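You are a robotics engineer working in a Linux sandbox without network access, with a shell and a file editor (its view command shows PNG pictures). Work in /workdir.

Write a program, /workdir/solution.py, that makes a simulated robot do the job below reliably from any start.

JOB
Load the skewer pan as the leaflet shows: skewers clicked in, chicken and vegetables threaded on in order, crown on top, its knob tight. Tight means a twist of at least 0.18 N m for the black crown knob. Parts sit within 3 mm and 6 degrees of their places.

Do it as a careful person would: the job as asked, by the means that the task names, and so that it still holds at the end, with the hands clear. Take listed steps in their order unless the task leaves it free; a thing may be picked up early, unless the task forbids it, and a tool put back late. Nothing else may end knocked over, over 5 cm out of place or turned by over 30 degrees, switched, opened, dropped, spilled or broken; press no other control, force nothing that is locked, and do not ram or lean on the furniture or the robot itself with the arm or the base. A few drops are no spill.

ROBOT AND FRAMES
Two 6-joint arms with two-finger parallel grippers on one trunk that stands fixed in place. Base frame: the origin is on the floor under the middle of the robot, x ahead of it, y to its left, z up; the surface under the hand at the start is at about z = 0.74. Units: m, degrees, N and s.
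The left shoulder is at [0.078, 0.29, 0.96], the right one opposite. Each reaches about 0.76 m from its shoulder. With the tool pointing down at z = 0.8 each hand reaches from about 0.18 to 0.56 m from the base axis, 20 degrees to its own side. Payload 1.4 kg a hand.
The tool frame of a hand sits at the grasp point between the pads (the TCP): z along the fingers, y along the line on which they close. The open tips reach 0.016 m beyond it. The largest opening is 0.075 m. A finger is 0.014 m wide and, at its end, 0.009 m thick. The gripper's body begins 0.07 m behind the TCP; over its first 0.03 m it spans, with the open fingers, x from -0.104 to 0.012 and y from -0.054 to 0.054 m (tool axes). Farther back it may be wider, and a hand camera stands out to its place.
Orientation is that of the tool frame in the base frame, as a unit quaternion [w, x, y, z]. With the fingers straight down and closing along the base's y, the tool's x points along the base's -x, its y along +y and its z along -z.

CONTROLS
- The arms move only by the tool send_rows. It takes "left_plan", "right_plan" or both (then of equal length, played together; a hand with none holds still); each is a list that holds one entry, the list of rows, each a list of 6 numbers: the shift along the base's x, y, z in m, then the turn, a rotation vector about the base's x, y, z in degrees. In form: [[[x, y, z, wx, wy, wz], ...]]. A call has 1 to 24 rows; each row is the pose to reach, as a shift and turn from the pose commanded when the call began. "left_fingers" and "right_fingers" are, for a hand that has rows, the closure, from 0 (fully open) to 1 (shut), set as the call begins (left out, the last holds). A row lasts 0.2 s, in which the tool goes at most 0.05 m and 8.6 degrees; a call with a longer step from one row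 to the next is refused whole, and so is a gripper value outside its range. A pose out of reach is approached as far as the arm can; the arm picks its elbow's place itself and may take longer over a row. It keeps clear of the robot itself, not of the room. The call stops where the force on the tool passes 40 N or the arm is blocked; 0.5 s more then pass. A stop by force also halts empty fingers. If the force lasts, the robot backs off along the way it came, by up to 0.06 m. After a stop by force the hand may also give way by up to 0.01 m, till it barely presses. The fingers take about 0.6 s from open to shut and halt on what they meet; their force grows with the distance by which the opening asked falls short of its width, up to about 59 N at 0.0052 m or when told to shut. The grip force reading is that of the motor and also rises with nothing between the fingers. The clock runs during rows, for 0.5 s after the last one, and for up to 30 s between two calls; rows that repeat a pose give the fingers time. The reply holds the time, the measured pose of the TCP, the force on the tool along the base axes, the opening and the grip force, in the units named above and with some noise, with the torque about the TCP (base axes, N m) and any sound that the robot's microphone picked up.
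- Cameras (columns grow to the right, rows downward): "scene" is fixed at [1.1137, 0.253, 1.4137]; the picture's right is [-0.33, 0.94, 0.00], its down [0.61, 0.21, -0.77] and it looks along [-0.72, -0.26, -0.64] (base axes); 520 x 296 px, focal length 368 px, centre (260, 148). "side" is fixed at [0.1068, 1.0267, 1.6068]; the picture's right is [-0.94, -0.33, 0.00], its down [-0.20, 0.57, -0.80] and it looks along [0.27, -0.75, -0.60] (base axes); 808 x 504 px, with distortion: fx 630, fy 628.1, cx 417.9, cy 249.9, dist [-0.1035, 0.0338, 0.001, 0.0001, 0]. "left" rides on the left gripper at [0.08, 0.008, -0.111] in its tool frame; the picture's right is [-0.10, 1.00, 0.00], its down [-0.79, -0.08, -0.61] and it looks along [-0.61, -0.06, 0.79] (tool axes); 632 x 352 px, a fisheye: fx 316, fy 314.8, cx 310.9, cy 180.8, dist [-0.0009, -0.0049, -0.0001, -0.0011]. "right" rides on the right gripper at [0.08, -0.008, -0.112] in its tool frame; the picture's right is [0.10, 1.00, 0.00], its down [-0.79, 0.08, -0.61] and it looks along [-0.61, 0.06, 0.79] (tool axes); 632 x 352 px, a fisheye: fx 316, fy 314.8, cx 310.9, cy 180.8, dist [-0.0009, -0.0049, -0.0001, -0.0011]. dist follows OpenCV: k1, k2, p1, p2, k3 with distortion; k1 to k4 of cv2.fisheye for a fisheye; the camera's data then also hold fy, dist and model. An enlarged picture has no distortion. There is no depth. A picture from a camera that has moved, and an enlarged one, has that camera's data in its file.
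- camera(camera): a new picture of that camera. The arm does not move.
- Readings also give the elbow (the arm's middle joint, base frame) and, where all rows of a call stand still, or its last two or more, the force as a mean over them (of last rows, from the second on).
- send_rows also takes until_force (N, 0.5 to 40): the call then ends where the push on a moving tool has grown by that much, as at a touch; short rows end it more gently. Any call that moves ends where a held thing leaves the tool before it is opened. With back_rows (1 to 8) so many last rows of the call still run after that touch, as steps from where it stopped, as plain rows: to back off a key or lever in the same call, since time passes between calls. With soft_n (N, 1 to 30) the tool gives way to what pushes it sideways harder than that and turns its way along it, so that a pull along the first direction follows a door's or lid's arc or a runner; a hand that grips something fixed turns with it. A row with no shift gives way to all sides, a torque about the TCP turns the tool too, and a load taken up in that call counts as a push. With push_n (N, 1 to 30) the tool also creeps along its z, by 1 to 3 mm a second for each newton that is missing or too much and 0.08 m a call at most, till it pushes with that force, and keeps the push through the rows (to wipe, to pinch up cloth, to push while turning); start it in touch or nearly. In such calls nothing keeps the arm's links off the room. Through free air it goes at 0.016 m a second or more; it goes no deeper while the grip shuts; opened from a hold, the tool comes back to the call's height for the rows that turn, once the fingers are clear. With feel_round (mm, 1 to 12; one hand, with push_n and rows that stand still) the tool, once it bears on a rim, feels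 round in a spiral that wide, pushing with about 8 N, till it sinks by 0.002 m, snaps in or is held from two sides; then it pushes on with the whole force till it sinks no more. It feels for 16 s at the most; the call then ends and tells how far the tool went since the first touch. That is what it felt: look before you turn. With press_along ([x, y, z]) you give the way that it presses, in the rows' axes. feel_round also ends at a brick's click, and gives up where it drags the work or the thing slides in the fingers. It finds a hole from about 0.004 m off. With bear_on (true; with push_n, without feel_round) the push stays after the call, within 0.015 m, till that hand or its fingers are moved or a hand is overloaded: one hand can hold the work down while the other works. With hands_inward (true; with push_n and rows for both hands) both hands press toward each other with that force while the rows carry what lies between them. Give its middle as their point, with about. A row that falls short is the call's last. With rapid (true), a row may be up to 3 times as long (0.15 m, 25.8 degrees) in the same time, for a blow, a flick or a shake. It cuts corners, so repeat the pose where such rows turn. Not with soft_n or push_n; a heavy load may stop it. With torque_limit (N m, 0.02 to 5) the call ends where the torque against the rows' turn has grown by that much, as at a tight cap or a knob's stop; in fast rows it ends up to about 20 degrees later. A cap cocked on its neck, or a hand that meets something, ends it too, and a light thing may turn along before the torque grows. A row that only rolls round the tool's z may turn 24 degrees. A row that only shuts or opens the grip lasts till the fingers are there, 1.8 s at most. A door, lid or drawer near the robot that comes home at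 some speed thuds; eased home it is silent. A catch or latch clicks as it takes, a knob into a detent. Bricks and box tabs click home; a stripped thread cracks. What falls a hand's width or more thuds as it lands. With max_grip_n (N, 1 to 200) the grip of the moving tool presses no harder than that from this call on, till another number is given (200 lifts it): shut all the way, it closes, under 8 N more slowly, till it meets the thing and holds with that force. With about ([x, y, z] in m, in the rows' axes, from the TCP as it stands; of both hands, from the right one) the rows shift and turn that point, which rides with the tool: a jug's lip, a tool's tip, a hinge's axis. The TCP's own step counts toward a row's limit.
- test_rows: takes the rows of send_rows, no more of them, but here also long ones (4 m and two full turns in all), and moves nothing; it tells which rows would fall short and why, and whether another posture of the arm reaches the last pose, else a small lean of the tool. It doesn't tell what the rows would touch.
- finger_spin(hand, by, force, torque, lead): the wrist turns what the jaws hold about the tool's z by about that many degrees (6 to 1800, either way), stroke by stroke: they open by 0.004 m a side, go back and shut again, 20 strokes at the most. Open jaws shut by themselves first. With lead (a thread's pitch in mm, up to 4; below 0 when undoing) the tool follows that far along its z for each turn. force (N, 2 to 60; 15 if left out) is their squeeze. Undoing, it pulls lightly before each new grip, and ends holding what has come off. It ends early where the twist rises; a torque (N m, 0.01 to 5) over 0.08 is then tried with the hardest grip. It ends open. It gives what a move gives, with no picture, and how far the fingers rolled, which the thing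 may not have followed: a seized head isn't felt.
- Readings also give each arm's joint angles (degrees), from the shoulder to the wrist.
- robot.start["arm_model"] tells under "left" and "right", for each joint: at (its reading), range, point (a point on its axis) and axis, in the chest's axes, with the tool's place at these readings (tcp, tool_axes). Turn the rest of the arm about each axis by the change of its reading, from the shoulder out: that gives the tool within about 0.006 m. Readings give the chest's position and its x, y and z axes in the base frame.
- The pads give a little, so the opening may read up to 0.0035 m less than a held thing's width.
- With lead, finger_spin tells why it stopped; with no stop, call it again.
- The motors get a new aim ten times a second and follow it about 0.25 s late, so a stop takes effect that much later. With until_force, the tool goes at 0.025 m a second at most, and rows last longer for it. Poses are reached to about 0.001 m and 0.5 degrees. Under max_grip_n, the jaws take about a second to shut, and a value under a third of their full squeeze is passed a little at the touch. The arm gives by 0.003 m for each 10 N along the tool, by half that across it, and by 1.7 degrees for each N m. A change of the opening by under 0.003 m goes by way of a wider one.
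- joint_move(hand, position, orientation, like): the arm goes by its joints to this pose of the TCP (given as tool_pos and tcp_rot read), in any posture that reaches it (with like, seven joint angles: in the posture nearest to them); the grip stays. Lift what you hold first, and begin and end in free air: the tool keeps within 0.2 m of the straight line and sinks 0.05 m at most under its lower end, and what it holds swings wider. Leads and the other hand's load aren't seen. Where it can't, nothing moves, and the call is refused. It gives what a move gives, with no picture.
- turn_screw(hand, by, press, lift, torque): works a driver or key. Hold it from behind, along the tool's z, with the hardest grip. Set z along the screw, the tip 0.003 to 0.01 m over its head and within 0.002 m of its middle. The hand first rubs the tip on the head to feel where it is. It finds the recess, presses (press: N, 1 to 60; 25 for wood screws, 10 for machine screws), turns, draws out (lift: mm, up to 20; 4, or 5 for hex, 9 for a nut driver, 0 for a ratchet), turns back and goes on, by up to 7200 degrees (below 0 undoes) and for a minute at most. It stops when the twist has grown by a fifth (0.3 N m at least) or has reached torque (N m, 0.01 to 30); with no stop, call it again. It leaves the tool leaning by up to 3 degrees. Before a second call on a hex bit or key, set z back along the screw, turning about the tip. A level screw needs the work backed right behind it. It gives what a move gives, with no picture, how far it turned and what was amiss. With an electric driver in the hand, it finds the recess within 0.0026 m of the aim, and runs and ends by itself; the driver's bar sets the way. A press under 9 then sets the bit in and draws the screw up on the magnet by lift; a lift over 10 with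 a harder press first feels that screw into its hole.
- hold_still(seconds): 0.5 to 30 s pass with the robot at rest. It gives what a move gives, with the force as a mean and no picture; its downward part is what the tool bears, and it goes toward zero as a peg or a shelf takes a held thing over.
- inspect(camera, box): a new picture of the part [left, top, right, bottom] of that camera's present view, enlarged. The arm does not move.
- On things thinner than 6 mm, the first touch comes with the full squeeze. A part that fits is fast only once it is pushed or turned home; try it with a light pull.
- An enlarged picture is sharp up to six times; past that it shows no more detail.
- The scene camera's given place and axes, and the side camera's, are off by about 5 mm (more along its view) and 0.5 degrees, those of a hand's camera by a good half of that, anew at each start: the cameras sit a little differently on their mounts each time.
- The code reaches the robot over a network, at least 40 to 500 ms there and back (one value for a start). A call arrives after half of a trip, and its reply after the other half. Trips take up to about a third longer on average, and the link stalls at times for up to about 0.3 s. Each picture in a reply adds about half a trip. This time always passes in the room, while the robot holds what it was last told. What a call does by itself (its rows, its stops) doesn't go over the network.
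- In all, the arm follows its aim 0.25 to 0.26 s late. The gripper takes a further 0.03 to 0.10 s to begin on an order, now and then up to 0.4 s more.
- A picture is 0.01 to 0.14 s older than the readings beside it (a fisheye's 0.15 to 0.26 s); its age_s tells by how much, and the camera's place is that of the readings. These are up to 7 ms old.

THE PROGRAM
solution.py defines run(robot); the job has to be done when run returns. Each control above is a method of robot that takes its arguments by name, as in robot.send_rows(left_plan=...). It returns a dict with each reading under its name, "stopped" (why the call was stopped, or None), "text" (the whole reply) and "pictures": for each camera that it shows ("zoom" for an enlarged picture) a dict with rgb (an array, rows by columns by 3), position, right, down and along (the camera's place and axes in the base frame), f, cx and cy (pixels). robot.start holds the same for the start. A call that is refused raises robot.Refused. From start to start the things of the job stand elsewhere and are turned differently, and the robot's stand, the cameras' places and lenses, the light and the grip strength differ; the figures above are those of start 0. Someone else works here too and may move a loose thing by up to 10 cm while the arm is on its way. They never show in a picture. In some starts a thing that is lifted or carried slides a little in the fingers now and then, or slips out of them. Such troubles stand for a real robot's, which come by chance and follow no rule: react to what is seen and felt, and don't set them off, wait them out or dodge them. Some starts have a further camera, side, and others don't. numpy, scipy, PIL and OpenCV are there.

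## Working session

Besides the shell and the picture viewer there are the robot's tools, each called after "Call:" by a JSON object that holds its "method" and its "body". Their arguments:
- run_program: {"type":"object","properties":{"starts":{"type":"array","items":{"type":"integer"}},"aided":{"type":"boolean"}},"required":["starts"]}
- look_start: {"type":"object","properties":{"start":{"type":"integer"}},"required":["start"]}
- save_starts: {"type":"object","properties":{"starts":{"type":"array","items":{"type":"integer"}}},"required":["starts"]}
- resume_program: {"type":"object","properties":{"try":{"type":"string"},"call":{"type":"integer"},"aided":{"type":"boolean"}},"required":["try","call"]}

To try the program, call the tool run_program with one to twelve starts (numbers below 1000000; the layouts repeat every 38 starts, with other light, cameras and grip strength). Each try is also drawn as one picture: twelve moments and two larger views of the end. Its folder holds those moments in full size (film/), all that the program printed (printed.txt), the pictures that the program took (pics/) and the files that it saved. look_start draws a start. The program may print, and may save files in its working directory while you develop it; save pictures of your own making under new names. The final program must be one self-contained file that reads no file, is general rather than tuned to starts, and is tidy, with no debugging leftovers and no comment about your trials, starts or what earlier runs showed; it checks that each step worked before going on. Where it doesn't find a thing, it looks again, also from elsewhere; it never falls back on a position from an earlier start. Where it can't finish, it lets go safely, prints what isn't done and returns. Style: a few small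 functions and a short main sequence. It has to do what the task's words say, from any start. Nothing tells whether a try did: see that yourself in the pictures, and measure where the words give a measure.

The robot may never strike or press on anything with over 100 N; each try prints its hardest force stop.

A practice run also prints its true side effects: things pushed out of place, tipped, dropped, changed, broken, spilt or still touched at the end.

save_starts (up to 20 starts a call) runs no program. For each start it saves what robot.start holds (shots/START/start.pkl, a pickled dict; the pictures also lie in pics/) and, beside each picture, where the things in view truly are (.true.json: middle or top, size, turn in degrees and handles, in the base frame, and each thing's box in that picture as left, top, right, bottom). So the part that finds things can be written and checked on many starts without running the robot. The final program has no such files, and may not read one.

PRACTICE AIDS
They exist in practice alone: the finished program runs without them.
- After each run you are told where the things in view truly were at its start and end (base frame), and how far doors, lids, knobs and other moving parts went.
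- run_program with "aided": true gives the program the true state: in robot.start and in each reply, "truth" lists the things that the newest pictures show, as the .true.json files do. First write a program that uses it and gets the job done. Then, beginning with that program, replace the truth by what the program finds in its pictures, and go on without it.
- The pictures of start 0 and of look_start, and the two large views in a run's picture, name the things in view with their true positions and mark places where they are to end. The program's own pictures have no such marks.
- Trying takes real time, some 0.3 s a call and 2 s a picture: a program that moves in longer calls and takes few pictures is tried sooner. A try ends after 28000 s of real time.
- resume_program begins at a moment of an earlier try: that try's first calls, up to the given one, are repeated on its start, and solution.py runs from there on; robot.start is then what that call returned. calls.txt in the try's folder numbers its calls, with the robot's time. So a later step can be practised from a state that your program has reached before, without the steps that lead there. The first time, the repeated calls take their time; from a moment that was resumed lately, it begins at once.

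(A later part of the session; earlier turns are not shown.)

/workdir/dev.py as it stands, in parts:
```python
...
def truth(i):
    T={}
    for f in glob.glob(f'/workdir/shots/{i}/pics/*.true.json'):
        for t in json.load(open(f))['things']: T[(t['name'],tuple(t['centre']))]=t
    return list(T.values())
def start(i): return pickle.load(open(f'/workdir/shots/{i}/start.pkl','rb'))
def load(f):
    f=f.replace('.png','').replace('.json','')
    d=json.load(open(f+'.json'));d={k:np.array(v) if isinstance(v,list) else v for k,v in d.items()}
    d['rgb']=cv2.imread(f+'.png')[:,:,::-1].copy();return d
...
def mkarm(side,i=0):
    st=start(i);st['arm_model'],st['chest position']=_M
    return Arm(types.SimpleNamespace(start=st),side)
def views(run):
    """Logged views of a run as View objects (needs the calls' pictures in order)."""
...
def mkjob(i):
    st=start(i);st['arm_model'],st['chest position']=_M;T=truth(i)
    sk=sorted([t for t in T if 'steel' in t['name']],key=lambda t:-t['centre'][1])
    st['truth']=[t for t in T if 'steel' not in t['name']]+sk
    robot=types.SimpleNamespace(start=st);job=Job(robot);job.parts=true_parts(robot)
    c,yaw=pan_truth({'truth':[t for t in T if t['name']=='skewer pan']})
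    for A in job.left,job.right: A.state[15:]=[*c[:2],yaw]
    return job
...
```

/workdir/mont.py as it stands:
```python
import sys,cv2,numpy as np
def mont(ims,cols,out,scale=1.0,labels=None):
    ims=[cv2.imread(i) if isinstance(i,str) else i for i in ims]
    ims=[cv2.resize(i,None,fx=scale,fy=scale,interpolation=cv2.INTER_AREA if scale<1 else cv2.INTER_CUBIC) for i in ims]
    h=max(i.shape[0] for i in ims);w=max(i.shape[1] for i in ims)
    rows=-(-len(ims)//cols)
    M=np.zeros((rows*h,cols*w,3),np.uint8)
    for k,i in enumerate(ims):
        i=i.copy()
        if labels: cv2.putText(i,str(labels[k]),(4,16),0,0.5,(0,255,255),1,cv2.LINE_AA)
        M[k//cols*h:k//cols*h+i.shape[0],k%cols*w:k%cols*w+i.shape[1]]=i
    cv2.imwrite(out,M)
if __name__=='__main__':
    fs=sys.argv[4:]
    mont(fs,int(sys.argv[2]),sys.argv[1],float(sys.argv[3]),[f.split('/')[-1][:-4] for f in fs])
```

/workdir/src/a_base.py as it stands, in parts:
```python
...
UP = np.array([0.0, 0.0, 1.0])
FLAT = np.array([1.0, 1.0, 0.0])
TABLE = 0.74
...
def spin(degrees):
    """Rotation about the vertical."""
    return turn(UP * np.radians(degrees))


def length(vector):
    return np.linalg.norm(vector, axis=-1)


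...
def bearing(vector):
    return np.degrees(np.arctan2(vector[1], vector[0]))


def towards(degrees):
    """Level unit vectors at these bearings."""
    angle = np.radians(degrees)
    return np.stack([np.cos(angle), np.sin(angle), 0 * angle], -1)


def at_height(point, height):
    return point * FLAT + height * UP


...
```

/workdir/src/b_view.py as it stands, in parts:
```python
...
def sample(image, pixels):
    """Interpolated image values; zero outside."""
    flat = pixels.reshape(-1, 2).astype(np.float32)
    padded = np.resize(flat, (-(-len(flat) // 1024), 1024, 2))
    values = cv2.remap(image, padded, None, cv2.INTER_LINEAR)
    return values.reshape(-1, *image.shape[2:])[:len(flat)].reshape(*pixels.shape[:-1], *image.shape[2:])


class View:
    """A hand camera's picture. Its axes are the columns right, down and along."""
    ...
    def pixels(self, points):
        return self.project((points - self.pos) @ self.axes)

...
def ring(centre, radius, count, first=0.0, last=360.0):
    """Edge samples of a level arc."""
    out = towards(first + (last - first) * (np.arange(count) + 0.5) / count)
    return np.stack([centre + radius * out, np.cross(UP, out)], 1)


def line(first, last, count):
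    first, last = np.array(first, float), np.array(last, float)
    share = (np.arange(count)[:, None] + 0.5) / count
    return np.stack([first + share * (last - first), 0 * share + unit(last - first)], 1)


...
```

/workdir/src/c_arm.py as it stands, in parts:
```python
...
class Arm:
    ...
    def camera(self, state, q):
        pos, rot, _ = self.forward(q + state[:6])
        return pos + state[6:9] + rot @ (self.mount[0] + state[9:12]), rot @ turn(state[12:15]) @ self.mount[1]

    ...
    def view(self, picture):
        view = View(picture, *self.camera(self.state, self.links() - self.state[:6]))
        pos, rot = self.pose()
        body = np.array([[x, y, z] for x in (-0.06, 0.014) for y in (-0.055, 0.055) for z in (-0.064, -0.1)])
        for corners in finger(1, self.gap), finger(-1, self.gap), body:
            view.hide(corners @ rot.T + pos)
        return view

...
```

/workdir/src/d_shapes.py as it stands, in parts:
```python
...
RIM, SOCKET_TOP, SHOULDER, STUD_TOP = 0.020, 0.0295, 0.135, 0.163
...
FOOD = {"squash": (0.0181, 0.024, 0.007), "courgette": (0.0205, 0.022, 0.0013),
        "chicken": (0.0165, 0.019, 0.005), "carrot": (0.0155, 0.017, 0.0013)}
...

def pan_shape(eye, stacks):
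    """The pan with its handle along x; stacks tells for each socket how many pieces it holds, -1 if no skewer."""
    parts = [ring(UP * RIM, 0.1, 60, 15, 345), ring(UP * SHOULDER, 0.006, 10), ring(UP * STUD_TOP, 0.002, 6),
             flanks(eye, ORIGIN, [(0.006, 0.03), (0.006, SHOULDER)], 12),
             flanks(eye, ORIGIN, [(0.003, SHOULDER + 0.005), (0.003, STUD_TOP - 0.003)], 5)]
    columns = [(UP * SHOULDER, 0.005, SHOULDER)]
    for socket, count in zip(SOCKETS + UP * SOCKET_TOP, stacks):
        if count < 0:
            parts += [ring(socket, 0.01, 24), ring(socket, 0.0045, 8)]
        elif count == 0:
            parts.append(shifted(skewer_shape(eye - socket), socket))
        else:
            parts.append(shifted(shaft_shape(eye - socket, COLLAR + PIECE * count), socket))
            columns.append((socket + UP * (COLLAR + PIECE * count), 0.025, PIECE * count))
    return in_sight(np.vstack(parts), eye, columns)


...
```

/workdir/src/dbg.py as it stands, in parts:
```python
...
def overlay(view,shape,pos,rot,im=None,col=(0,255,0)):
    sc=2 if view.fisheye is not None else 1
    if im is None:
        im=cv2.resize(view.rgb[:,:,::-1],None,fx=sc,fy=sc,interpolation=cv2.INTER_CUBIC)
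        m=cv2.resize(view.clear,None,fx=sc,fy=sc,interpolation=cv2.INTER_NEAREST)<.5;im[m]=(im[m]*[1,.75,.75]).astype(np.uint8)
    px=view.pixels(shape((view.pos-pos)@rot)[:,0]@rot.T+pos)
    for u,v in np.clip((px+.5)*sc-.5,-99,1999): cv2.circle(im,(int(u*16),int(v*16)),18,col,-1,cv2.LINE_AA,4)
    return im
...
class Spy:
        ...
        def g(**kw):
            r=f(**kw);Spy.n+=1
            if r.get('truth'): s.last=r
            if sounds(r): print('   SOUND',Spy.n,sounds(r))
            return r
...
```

Call:
{"method": "run_program", "body": {"starts": [0,24], "aided": true}}

```text
start 0: the program crashed; ended at 94 s after 44 calls; force stops 0; side effects: none; picture: runs/024_start0/film.png
truly, at the start (base frame, m): skewer pan middle [0.551, -0.165, 0.821], turned -97.0 degrees; squash round middle [0.5, 0.166, 0.761], turned -84.0 degrees; chicken chunk middle [0.444, 0.419, 0.751], turned -33.0 degrees; courgette round middle [0.292, 0.334, 0.757], turned 111.0 degrees; carrot round middle [0.559, 0.088, 0.751], turned -105.0 degrees; courgette round middle [0.441, 0.076, 0.761], turned 95.0 degrees; chicken chunk middle [0.634, 0.079, 0.751], turned 67.0 degrees; courgette round middle [0.299, 0.163, 0.758], turned 1.0 degrees; squash round middle [0.385, 0.182, 0.761], turned -118.0 degrees; carrot round middle [0.511, 0.236, 0.761], turned -61.0 degrees; chicken chunk middle [0.479, 0.359, 0.761], turned -90.0 degrees; carrot round middle [0.28, 0.022, 0.751], turned 40.0 degrees; squash round middle [0.355, 0.007, 0.751], turned -80.0 degrees; three-armed crown middle [0.347, -0.294, 0.749], turned -76.0 degrees; steel skewer middle [0.325, -0.064, 0.823], turned -72.0 degrees; steel skewer middle [0.339, -0.107, 0.823],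 turned -72.0 degrees
truly, at the end (base frame, m): skewer pan middle [0.551, -0.165, 0.821], turned -97.0 degrees; squash round middle [0.5, 0.166, 0.761], turned -84.0 degrees; chicken chunk middle [0.444, 0.419, 0.751], turned -33.0 degrees; courgette round middle [0.292, 0.334, 0.757], turned 111.0 degrees; carrot round middle [0.559, 0.088, 0.751], turned -105.0 degrees; courgette round middle [0.441, 0.076, 0.761], turned 95.0 degrees; chicken chunk middle [0.634, 0.079, 0.751], turned 67.0 degrees; courgette round middle [0.299, 0.163, 0.758], turned 1.0 degrees; squash round middle [0.385, 0.182, 0.761], turned -118.0 degrees; carrot round middle [0.511, 0.236, 0.761], turned -61.0 degrees; chicken chunk middle [0.479, 0.359, 0.761], turned -90.0 degrees; carrot round middle [0.28, 0.022, 0.751], turned 40.0 degrees; squash round middle [0.355, 0.007, 0.751], turned -80.0 degrees; three-armed crown middle [0.347, -0.294, 0.749], turned -76.0 degrees; steel skewer middle [0.325, -0.064, 0.823], turned -71.0 degrees; steel skewer middle [0.34, -0.106, 0.823], turned -71.0 degrees
0.2 -0.5  1.2 -2.5  0.5] [ 4.1  6.7 -4.4 -1.2 -0.8  0.4] [ 0.1 -0.3  0.0] [0.4 0.1] -0.862940794739373
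plan skewer [(30, 102), (30, 1)]
  [10] skewer 0.98 [ 352.1 -147.3  770.5] [ 0.3  0.2 -0.0]
  [11] skewer 0.98 [ 355.7 -148.0  768.9] [0.4 0.2 0.0]
  grasp t 68.0 err [-5.1  1.4  1.6] [ 0.3  0.4 -0.1] F [0.5, -1.2, 2.7] gap 0.0304 []
  [12] skewer 0.98 [ 355.1 -148.7  768.4] [ 0.4  0.3 -0.0]
  grasp t 69.9 err [ 0.1  0.1 -0.3] [ 0.1 -0.2  0.2] F [-7.0, 0.6, 0.6] gap 0.0304 []
  lifted t 74.0 p [ 356.7 -153.8  876.0] F [-0.6, 1.1, -4.7] gap 0.0042 []
  [13] skewer 0.85 [ 618.8 -137.7  815.8] [   0.7   -0.4 -101.1]
  [14] pan 0.49 [ 558.4 -132.3  739.5] [  0.2  -0.2 -96.9]
  [15] skewer 0.96 [ 615.8 -139.1  797.1] [  -1.1    0.3 -101.2]
  [16] pan 0.72 [ 557.6 -131.6  741.1] [  0.1  -0.2 -97.1]
  hold t 83.4 off [-3.2 -0.1  7.3] tilt [1.1 0.3] in hand [33.0  0.6 66.8] F [-0.1, 0.9, 2.8] gap 0.0042
  [17] skewer 0.95 [ 617.7 -139.5  789.4] [  -0.9    0.3 -101.3]
  [18] pan 0.77 [ 557.2 -131.2  740.6] [  0.1  -0.1 -97.2]
  hold t 85.9 off [-0.9 -0.6  0.3] tilt [0.9 0.3] in hand [33.0  0.8 66.6] F [18.6, 7.3, 1.4] gap 0.0042
  [19] skewer 0.95 [ 617.8 -139.4  771.9] [  -0.7    0.3 -101.3]
  [20] pan 0.87 [ 556.6 -131.2  739.7] [ -0.0  -0.0 -97.2]
  hold t 89.0 off [ -0.4  -0.5 -16.2] tilt [0.7 0.1] in hand [33.0  0.9 66.4] F [16.0, 6.9, 0.0] gap 0.0042
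   SOUND 42 ['heard: snap']
Traceback (most recent call last):
  File "solution.py", line 1027, in run
    for k in np.argsort([-length(job.socket(k)-A.base) for k in range(3)]): click_in(job,k)
                                                                            ~~~~~~~~^^^^^^^
  File "solution.py", line 907, in click_in
    rise(arm, TABLE + 0.18)
    ~~~~^^^^^^^^^^^^^^^^^^^
  File "solution.py", line 839, in rise
    arm.go(at_height(pos, height), rot, step=0.025)
    ~~~~~~^^^^^^^^^^^^^^^^^^^^^^^^^^^^^^^^^^^^^^^^^
  File "solution.py", line 367, in go
    self.follow(eased([self.links()] + self.straight(pos, rot, step)), **options)
                                       ~~~~~~~~~~~~~^^^^^^^^^^^^^^^^
  File "solution.py", line 362, in straight
    raise Trouble("the %s arm does not reach %s" % (self.side, np.round(pos, 2)))
<run_path>.Trouble: the right arm does not reach [ 0.6 -0.1  0.9]

start 24: the program crashed; ended at 120 s after 81 calls; force stops 0; side effects: none; picture: runs/024_start24/film.png
truly, at the start (base frame, m): skewer pan middle [0.462, -0.258, 0.821], turned -79.0 degrees; squash round middle [0.423, 0.157, 0.761], turned 145.0 degrees; chicken chunk middle [0.154, 0.129, 0.751], turned -54.0 degrees; courgette round middle [0.609, 0.185, 0.751], turned 38.0 degrees; carrot round middle [0.319, 0.143, 0.761], turned -65.0 degrees; courgette round middle [0.528, 0.29, 0.751], turned 30.0 degrees; chicken chunk middle [0.207, 0.314, 0.751], turned 121.0 degrees; courgette round middle [0.517, 0.042, 0.751], turned 54.0 degrees; squash round middle [0.31, 0.223, 0.761], turned 40.0 degrees; carrot round middle [0.367, 0.082, 0.761], turned -48.0 degrees; chicken chunk middle [0.235, 0.168, 0.761], turned 121.0 degrees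; carrot round middle [0.179, -0.075, 0.751], turned 14.0 degrees; squash round middle [0.567, -0.056, 0.751], turned 119.0 degrees; three-armed crown middle [0.238, -0.412, 0.749], turned -86.0 degrees; steel skewer middle [0.285, -0.108, 0.823], turned -82.0 degrees; steel skewer middle [0.291, -0.152, 0.823], turned -82.0 degrees
truly, at the end (base frame, m): skewer pan middle [0.462, -0.258, 0.821], turned -79.0 degrees; squash round middle [0.423, 0.157, 0.761], turned 145.0 degrees; chicken chunk middle [0.154, 0.129, 0.751], turned -54.0 degrees; courgette round middle [0.609, 0.185, 0.751], turned 38.0 degrees; carrot round middle [0.319, 0.143, 0.761], turned -65.0 degrees; courgette round middle [0.528, 0.29, 0.751], turned 30.0 degrees; chicken chunk middle [0.207, 0.314, 0.751], turned 121.0 degrees; courgette round middle [0.517, 0.042, 0.751], turned 54.0 degrees; squash round middle [0.31, 0.223, 0.761], turned 40.0 degrees; carrot round middle [0.367, 0.082, 0.761], turned -48.0 degrees; chicken chunk middle [0.235, 0.168, 0.761], turned 121.0 degrees; carrot round middle [0.179, -0.075, 0.751], turned 14.0 degrees; squash round middle [0.567, -0.056, 0.751], turned 119.0 degrees; three-armed crown middle [0.288, -0.4, 0.749], turned -84.0 degrees; steel skewer middle [0.415, -0.178, 0.823], turned -103.0 degrees; steel skewer middle [0.517, -0.214, 0.823], turned -15.0 degrees
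]
  [30] skewer 0.98 [ 284.7 -104.6  771.7] [ 0.6  0.3 -0.0]
  [31] skewer 0.96 [ 284.3 -104.9  771.5] [0.6 0.2 0.0]
  grasp t 87.9 err [0.6 0.3 1.4] [ 0.0 -0.0  0.4] F [0.5, -0.5, 3.4] gap 0.0299 []
  lifted t 91.3 p [ 283.0 -106.4  891.0] F [0.3, -0.6, -5.1] gap 0.0048 []
  [32] skewer 0.86 [ 414.3 -184.9  818.0] [ -0.2  -0.7 -22.1]
  [33] pan 0.78 [ 455.1 -222.6  740.4] [  0.1   0.0 -79.3]
  [34] skewer 0.92 [ 411.8 -176.4  800.8] [ -0.1   0.4 -21.9]
  [35] pan 0.84 [ 454.8 -225.5  740.5] [ -0.1  -0.2 -79.5]
  hold t 96.6 off [-2.6  1.8 12.0] tilt [ 0.5 -0.1] in hand [13.0 -0.5 82.0] F [1.3, -1.0, 3.2] gap 0.0048
  [36] skewer 0.88 [ 412.5 -175.6  795.4] [  0.2   0.1 -21.8]
  [37] pan 0.87 [ 454.5 -224.9  740.0] [ -0.0  -0.0 -79.5]
  hold t 98.2 off [-1.7  2.2  6.9] tilt [ 0.1 -0.2] in hand [13.0 -0.5 82.0] F [1.1, 0.7, 3.7] gap 0.0048
  [38] skewer 0.90 [ 412.5 -176.3  795.4] [  0.1   0.1 -21.6]
  [39] pan 0.93 [ 455.5 -224.4  740.4] [  0.1  -0.1 -79.4]
  hold t 100.4 off [-2.6  1.1  6.6] tilt [ 0.2 -0.1] in hand [13.0 -0.5 82.0] F [-9.8, -1.5, -1.6] gap 0.0048
  [40] skewer 0.91 [ 413.3 -176.2  796.5] [  0.1   0.1 -21.6]
  [41] pan 0.89 [ 454.9 -224.5  740.2] [  0.0   0.0 -79.4]
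  hold t 102.0 off [-1.2  1.3  7.8] tilt [ 0.1 -0.1] in hand [13.0 -0.5 82.0] F [-10.1, -2.1, -1.8] gap 0.0048
  [42] skewer 0.88 [ 414.5 -176.1  795.7] [  0.2  -0.0 -21.6]
  [43] pan 0.87 [ 453.2 -225.1  739.1] [ -0.2   0.2 -79.4]
  hold t 104.1 off [1.4 1.9 8.0] tilt [-0.3 -0.2] in hand [13.0 -0.5 82.1] F [-9.5, -2.4, -1.5] gap 0.0048
  [44] skewer 0.91 [ 415.1 -177.2  777.3] [  0.1  -0.3 -21.6]
  [45] pan 0.96 [ 455.7 -224.5  740.5] [  0.1  -0.1 -79.4]
  hold t 106.7 off [ -0.2   0.3 -11.6] tilt [-0.2  0.0] in hand [13.0 -0.5 82.1] F [0.2, 1.7, 4.1] gap 0.0048
   SOUND 75 ['heard: snap']
plan crown [(10, -80), (10, 47)]
  [46] crown 0.21 [ 232.0 -411.1  740.2] [ -0.0  -0.1 -86.1]
Traceback (most recent call last):
  File "solution.py", line 1034, in run
    put_crown(job)
    ~~~~~~~~~^^^^^
  File "solution.py", line 945, in put_crown
    take(job, arm, crown, attitudes[0])
    ~~~~^^^^^^^^^^^^^^^^^^^^^^^^^^^^^^^
  File "solution.py", line 755, in take
    raise Trouble("the %s is not where it was" % part.kind)
<run_path>.Trouble: the crown is not where it was
```

```bash
cd /workdir; python - <<'E'
from dev import *
ims=[]
for i in [0,2,4,7,13,15,20,21,24,25,30,33]:
    st=start(i);g=np.mgrid[.85:.1:300j,.65:-.7:540j].transpose(1,2,0);P=np.concatenate([g,0*g[...,:1]+.745],-1)
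    out=np.zeros((300,540,3),np.uint8);best=np.full((300,540),9.)
    for side in 'left','right':
        A=mkarm(side,i);v=A.view(st['pictures'][side]);px=v.pixels(P);ok=sample(v.clear,px)>.5
        d=np.where(ok,length(P-v.pos),9);im=sample(v.rgb,px);m=d<best;out[m]=im[m];best=np.minimum(best,d)
    p=st['pictures']['scene'];v=View(p,np.array(p['position']),np.column_stack([p[k] for k in('right','down','along')]))
    im=sample(v.rgb,v.pixels(P));m=best>8;out[m]=im[m]
    ims.append(out[:,:,::-1].copy())
mont(ims,3,'pics/m.png',1,[0,2,4,7,13,15,20,21,24,25,30,33])
E
```

```text
(no output)
```

View /workdir/pics/m.png

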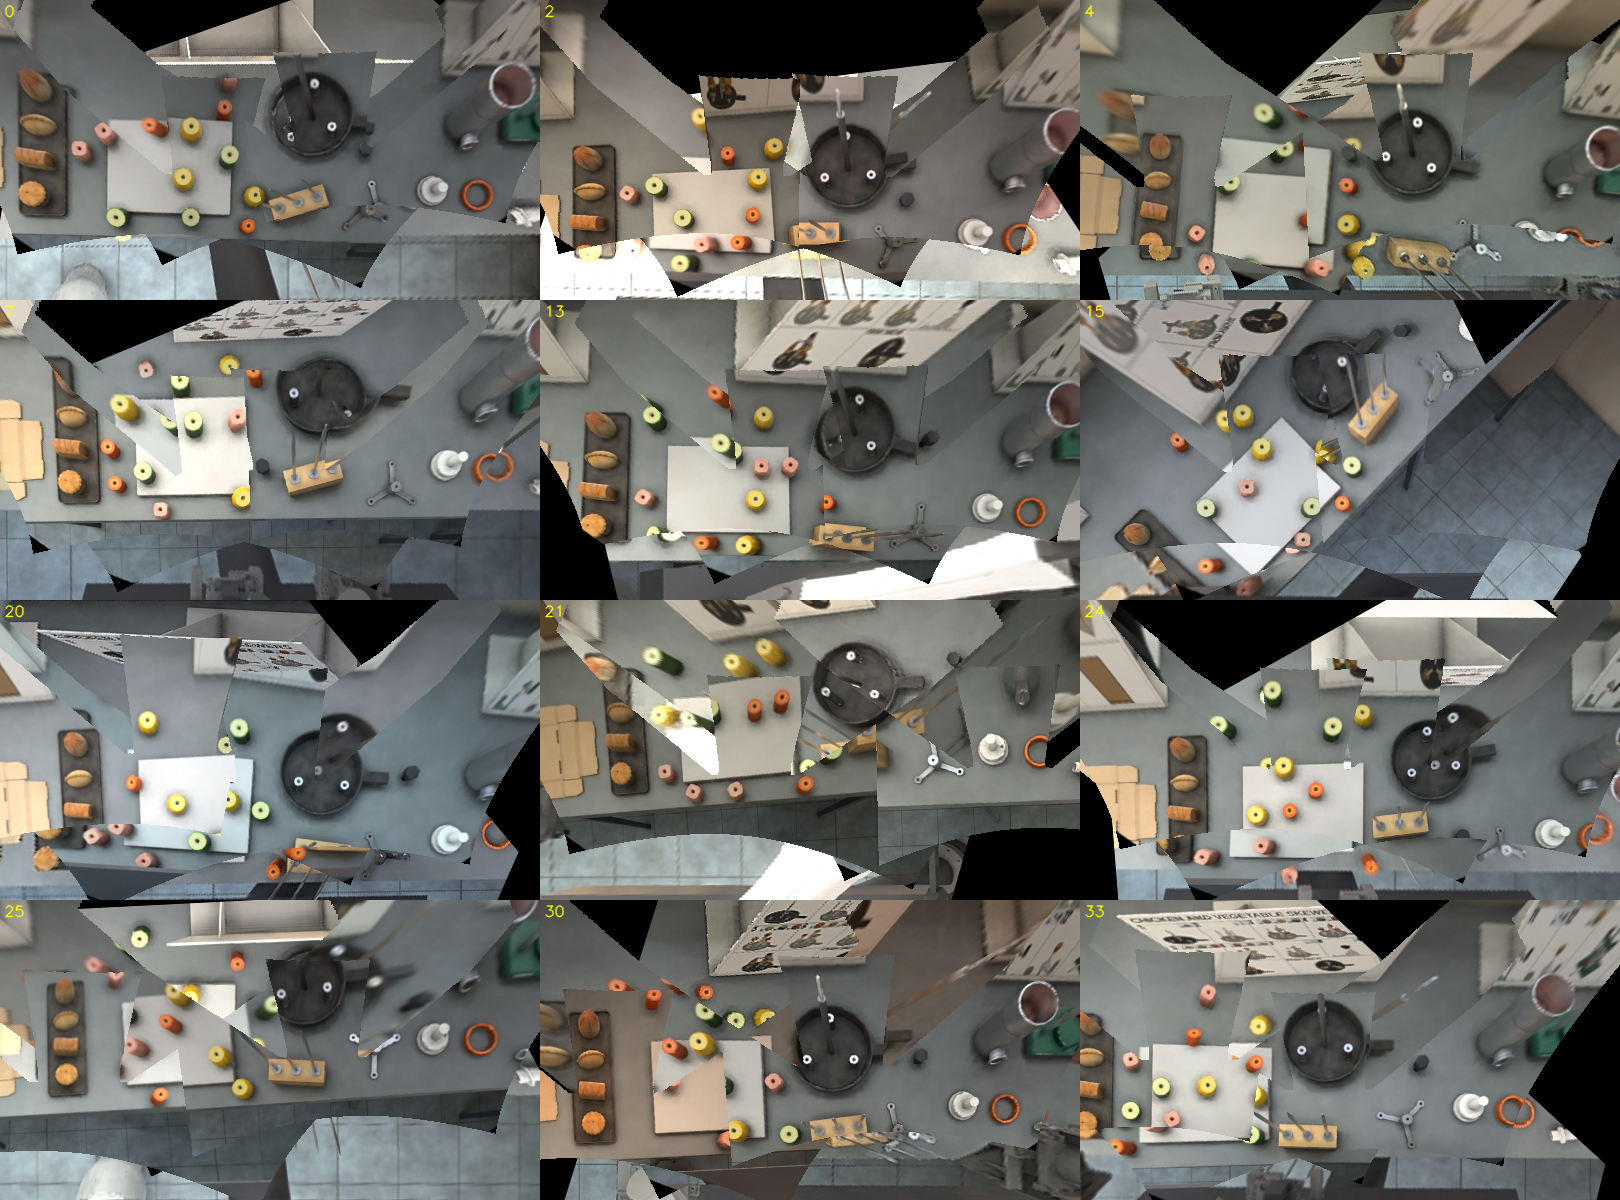

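```bash
cd /workdir; python - <<'E'
from dev import *
V=views('024_start24');ims=[]
for v in V[:5]:
    s=v.log['state'];s=V[6].log['state'];c=np.r_[s[15:17],TABLE];R=spin(s[17])
    v.pos,v.axes=mkarm('right').camera(s,v.log['q']-v.log['state'][:6])
    for z in (.02,):
        g=np.mgrid[.05:-.05:300j,.08:.18:300j].transpose(1,2,0)[...,::-1];P=np.concatenate([g,0*g[...,:1]+z],-1)@R.T+c
        im=sample(v.rgb,v.pixels(P))[:,:,::-1];im=np.clip(im*2.,0,255).astype(np.uint8)
        for k in range(0,300,30): im[k,::3]=(0,255,0);im[::3,k]=(0,255,0)
        ims.append(im);print((v.pos-c)@R)
mont(ims,5,'pics/m.png',1)
E
```

```text
[ 0.00 -0.21  0.36]
[-0.11 -0.12  0.34]
[ 0.09 -0.09  0.34]
[-0.19 -0.22  0.31]
[-0.14 -0.20  0.21]
```

View /workdir/pics/m.png

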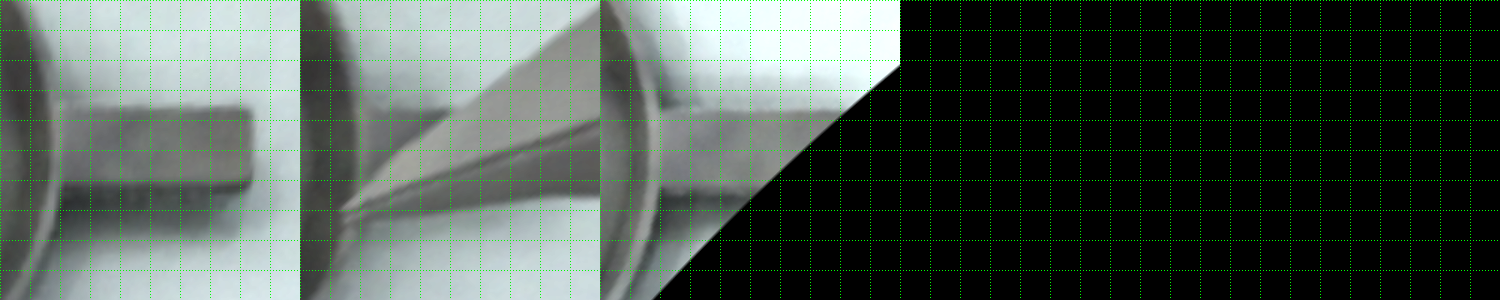

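```bash
cd /workdir; python - <<'E'
s=open('src/d_shapes.py').read()
s=s.replace('''def pan_shape(eye, stacks):''','''def pan_outline(eye):
    """The pan's rim and its handle, which lies along x."""
    corners = np.array([[0.104, 0.013, 0.022], [0.164, 0.013, 0.022], [0.164, -0.013, 0.022], [0.104, -0.013, 0.022]])
    return np.vstack([ring(UP * RIM, 0.1, 60, 15, 345)] + [line(*corners[k:k + 2], 8 - 4 * (k % 2)) for k in range(3)])


def pan_shape(eye, stacks):''')
open('src/d_shapes.py','w').write(s)
E
cat > src/f_search.py <<'E'


# ---------------------------------------------------------------- searching

CELL = 0.002


class Chart:
    """A view redrawn as a map of one level plane, as far as the camera looks down steeply on it."""

    def __init__(self, view, height, reach=0.4):
        steps = np.arange(-reach, reach, CELL)
        self.points = at_height(view.pos, TABLE + height) + np.stack(np.meshgrid(steps, steps, 0), -1)[:, :, 0]
        pixels = view.pixels(self.points)
        self.clear = sample(view.clear, pixels) * (length((self.points - view.pos) * FLAT) < reach)
        self.rgb, self.height = sample(view.rgb, pixels).astype(np.float32), height

    def around(self, image, offsets):
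        """For each offset in m, the image as it is that far from every cell."""
        padded, size = np.pad(image, [(100, 100)] * 2 + [(0, 0)] * (image.ndim - 2)), len(image)
        return [padded[y:y + size, x:x + size] for x, y in np.rint(offsets[:, :2] / CELL).astype(int) + 100]

    def peaks(self, score, least, count):
        """The cells of the highest local maxima."""
        rows, columns = np.nonzero((score >= cv2.dilate(score, np.ones((15, 15)))) & (score > least))
        return sorted(zip(rows, columns), key=lambda cell: -score[cell])[:count]

    def matches(self, edges, period, least, count):
        """The likeliest positions and axes of a level outline that repeats after period degrees."""
        soft = cv2.GaussianBlur(np.sqrt(self.rgb * 128), (0, 0), 0.8)
        gx, gy = (cv2.Sobel(soft, -1, dx, 1 - dx) * 0.25 for dx in (1, 0))
        maps = []
        for nx, ny, _ in towards(np.arange(90.0, 270, 15)).astype(np.float32):
            across = np.maximum(length(gx * nx + gy * ny) - 1.5 * length(gy * nx - gx * ny), 0)
            maps.append(cv2.dilate(across / (across + 8) * self.clear, np.ones((2, 2))))
        maps = np.pad(maps, [(0, 0), (100, 100), (100, 100)])
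        best, angles, size = 0 * self.clear, 0 * self.clear, len(self.clear)
        for angle in np.arange(0, period, 0.2 / length(edges[:, 0] * FLAT).max()):
            spots, ways = (edges @ spin(angle).T).transpose(1, 0, 2)
            cells = zip(np.rint(bearing(ways.T) / 15).astype(int) % 12, *np.rint(spots.T[:2] / CELL).astype(int) + 100)
            score = sum(maps[way, y:y + size, x:x + size] for way, x, y in cells) / len(edges)
            best, angles = np.maximum(best, score), np.where(score > best, angle, angles)
        return [(at_height(self.points[cell], TABLE), spin(angles[cell]), best[cell]) for cell in self.peaks(best, least, count)]

    def holes(self):
        """Positions of even, coloured discs with a dark middle."""
        seen = self.rgb[self.clear > 0.5]
        even = self.rgb / np.median(seen, 0) if len(seen) else self.rgb
        light, colour = even.max(-1), np.ptp(even, axis=-1) / (even.max(-1) + 0.3) * self.clear
        circle = 0.01 * towards(np.arange(0, 360, 30.0))
        rim = np.sort(self.around(cv2.blur(light * self.clear, (2, 2)), circle), 0)[1]
        depth = (rim - cv2.GaussianBlur(light, (0, 0), 0.7)) / (rim + 0.3) * self.clear
        score = depth * np.minimum(np.mean(self.around(colour, np.vstack([circle, 2 * circle])), 0), 0.15)
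        return [(at_height(self.points[cell], TABLE + 0.005), score[cell]) for cell in self.peaks(score, 0.008, 20)]
E
cat > s1.py <<'E'
from dev import *
import time
ims=[];ids=[int(a) for a in sys.argv[1:]]
for i in ids:
    st=start(i);job=mkjob(i)
    for side in 'left','right':
        A=mkarm(side,i);v=A.view(st['pictures'][side]);t=time.time()
        im=cv2.resize(v.rgb[:,:,::-1],None,fx=2,fy=2)
        txt=lambda p,s,c:cv2.putText(im,s,tuple(int(a*2) for a in v.pixels(p)),0,.6,c,2)
        for p,s in Chart(v,.027).holes(): txt(p+UP*.022,'%d'%(s*1000),(255,0,255))
        for name,shape,h,per,col in ('pan',pan_outline,.02,360,(0,255,0)),('block',block_shape,.029,180,(255,0,0)),('crown',crown_shape,.004,120,(0,255,255)),('knob',knob_shape,.022,60,(0,0,255)):
            e=shape(UP+[1e-3,0,0]);e=e[np.abs(e[:,0,2]-h)<.005]
            for p,r,s in Chart(v,h).matches(e,per,.25,2 if name!='knob' else 0):
                overlay(v,lambda eye:e,p,r,im,col);txt(p,'%s %d'%(name,s*100),col)
        ims.append(im);print(time.time()-t)
mont(ims,2,'pics/m.png',.7)
E
python s1.py 0 2 7 15
```

```text
4.80972695350647
3.887979745864868
3.78182315826416
3.9445717334747314
4.887375354766846
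5.390879392623901
5.629676342010498
3.4826748371124268
```

View /workdir/pics/m.png

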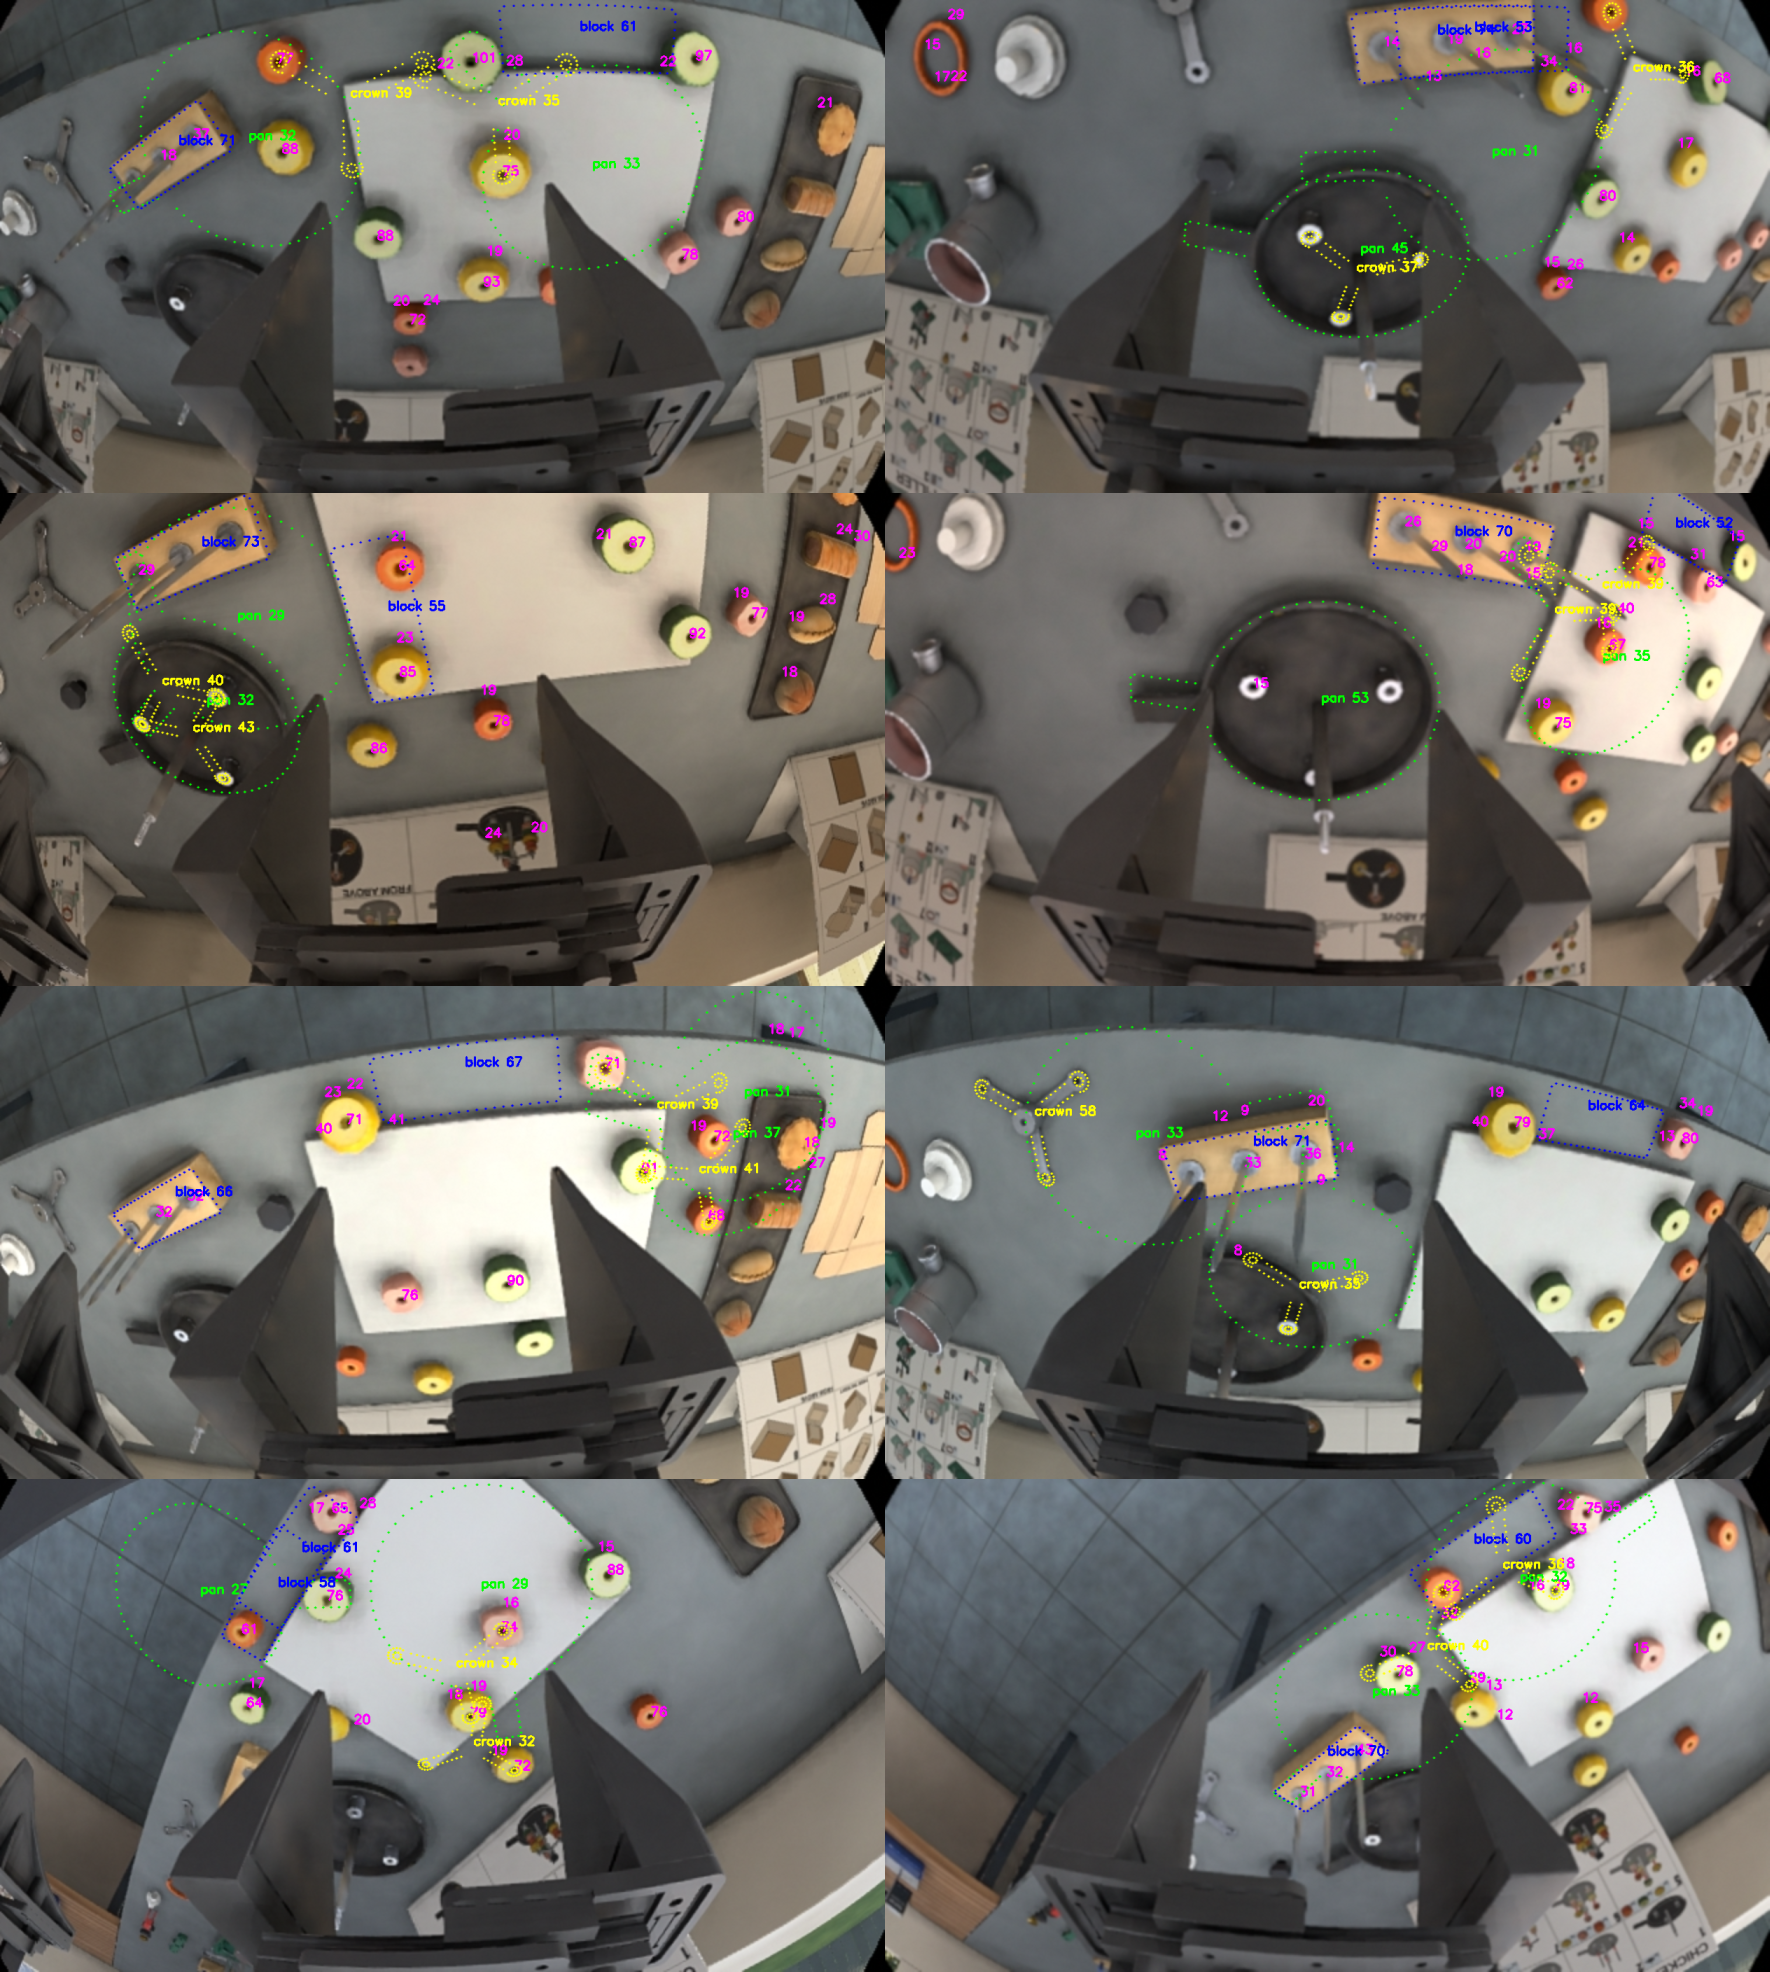

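```bash
cd /workdir; ls shots | wc -l; cat > s2.py <<'E'
from dev import *
import colorsys
rows=[]
for i in sorted(int(a) for a in os.listdir('shots')):
    st=start(i);T=[t for t in truth(i) if t['name'].split()[0] in FOOD]
    for side in 'left','right':
        A=mkarm(side,i);v=A.view(st['pictures'][side]);ch=Chart(v,.027)
        H=[(p,s) for p,s in ch.holes() if s>.05];med=np.median(ch.rgb[ch.clear>.5],0)
        if len(H)<3: continue
        P=np.array([p[:2] for p,s in H]);Q=np.array([t['centre'][:2] for t in T])
        d=(Q[None]-P[:,None]).reshape(-1,2);d=d[length(d)<.07]
        sh=max(d,key=lambda e:np.minimum(length(Q[None]-P[:,None]-e).min(1),.03).sum()*-1)
        for p,s in H:
            k=np.argmin(length(Q-p[:2]-sh));ok=length(Q[k]-p[:2]-sh)<.025
            c=np.median(sample(v.rgb,v.pixels(ring(p+UP*.022,.0105,16)[:,0])),0)
            rows.append((i,side,T[k]['name'].split()[0] if ok else '?',s,c,med,p))
pickle.dump(rows,open('food.pkl','wb'))
E
python s2.py; cat > s3.py <<'E'
from dev import *
rows=pickle.load(open('food.pkl','rb'));im=np.full((500,1500,3),255,np.uint8)
col={'squash':(0,200,220),'carrot':(0,100,255),'chicken':(200,0,200),'courgette':(0,150,0),'?':(0,0,0)}
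for i,side,k,s,c,med,p in rows:
    for n,g in enumerate((0,.5,1)):
        e=c/med**g;e=e/e.max();x,y=np.log(e[0]/e[1]),np.log(e[1]/e[2])
        cv2.circle(im,(int(n*500+120+x*300),int(450-y*250)),2,col[k],-1)
    if k=='?': print(i,side,s,c,p)
for n in range(3):
    for x in np.arange(-.2,1.2,.2): cv2.line(im,(int(n*500+120+x*300),0),(int(n*500+120+x*300),499),(200,200,200) if abs(x)>.01 else (0,0,0))
for y in np.arange(0,1.8,.2): cv2.line(im,(0,int(450-y*250)),(1499,int(450-y*250)),(200,200,200))
cv2.imwrite('pics/m.png',im);print(len(rows))
E
python s3.py
```

```text
38
3 left 0.07221052 [255.00 189.00 160.00] [0.32 0.43 0.74]
3 right 0.05030348 [148.00 138.50 126.00] [ 0.30 -0.01  0.74]
5 left 0.052526183 [138.50 128.00 115.00] [ 0.33 -0.03  0.74]
11 right 0.051762506 [161.00 111.00  98.00] [0.26 0.24 0.74]
12 left 0.0772804 [236.00 227.00 144.00] [0.56 0.27 0.74]
14 left 0.07678753 [226.00 132.00  77.50] [0.41 0.49 0.74]
16 right 0.083707444 [243.00 213.50 117.00] [ 0.25 -0.06  0.74]
19 left 0.059619743 [207.50 176.50 106.00] [0.61 0.18 0.74]
19 left 0.057037547 [201.00 170.50  99.50] [0.58 0.06 0.74]
21 left 0.076858185 [195.50 117.50  69.00] [0.58 0.05 0.74]
32 right 0.055366766 [241.00 211.00 157.00] [0.36 0.31 0.74]
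37 left 0.06809516 [192.50 178.50 155.00] [0.35 0.25 0.74]
37 left 0.057502043 [117.00 111.00  99.00] [ 0.36 -0.14  0.74]
37 left 0.055975653 [112.00 109.00  77.00] [0.34 0.07 0.74]
37 right 0.055152226 [152.00 149.50 146.00] [ 0.38 -0.15  0.74]
359
```

View /workdir/pics/m.png

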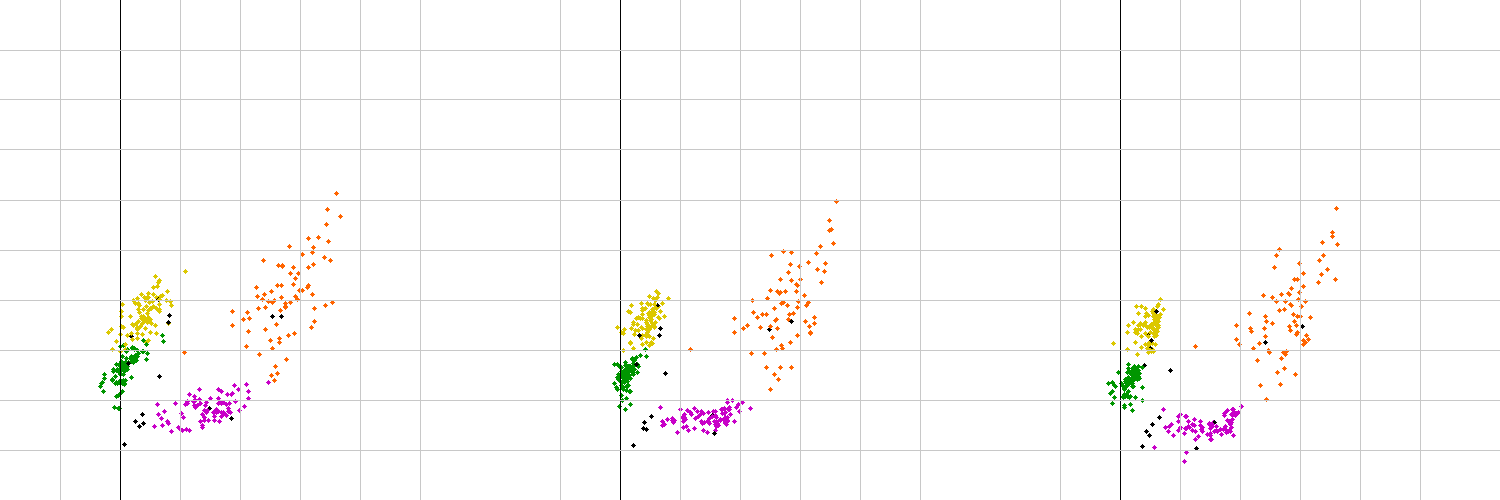

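```bash
cd /workdir; sed -i 's/rows.append((i,side,T\[k\]\[.name.\].split()\[0\] if ok else .?.,s,c,med,p))/c2=sample(v.rgb,v.pixels(ring(p+UP*.018,.02,24)[:,0]));rows.append((i,side,T[k]["name"].split()[0] if ok else "?",s,c,med,p,c2))/' s2.py; python s2.py; cat > s3.py <<'E'
from dev import *
rows=pickle.load(open('food.pkl','rb'));im=np.full((500,1500,3),255,np.uint8)
col={'squash':(0,200,220),'carrot':(0,100,255),'chicken':(200,0,200),'courgette':(0,150,0),'?':(0,0,0)}
D={}
for i,side,k,s,c,med,p,c2 in rows:
    t=lambda c:-np.diff(np.log((c+1.)/med**.8),axis=-1)
    f=t(c);g=t(c2)
    for n,(x,y) in enumerate((f,np.median(g,0),(f+np.median(g,0))/2)):
        cv2.circle(im,(int(n*500+120+x*300),int(450-y*250)),2,col[k],-1)
    D.setdefault(k,[]).append(np.r_[f,np.median(g,0)])
for n in range(3):
    for x in np.arange(-.2,1.2,.2): cv2.line(im,(int(n*500+120+x*300),0),(int(n*500+120+x*300),499),(200,200,200) if abs(x)>.01 else (0,0,0))
for y in np.arange(0,1.8,.2): cv2.line(im,(0,int(450-y*250)),(1499,int(450-y*250)),(200,200,200))
cv2.imwrite('pics/m.png',im)
for k in D: print(k,np.median(D[k],0),np.std(D[k],0))
E
python s3.py
```

```text
courgette [ 0.03  0.29 -0.04  0.34] [0.02 0.04 0.02 0.03]
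squash [0.10 0.50 0.21 1.02] [0.03 0.05 0.02 0.20]
chicken [0.30 0.11 0.22 0.07] [0.07 0.03 0.06 0.03]
carrot [0.56 0.55 0.28 0.11] [0.08 0.15 0.12 0.07]
? [0.12 0.31 0.20 0.31] [0.16 0.19 0.09 0.36]
```

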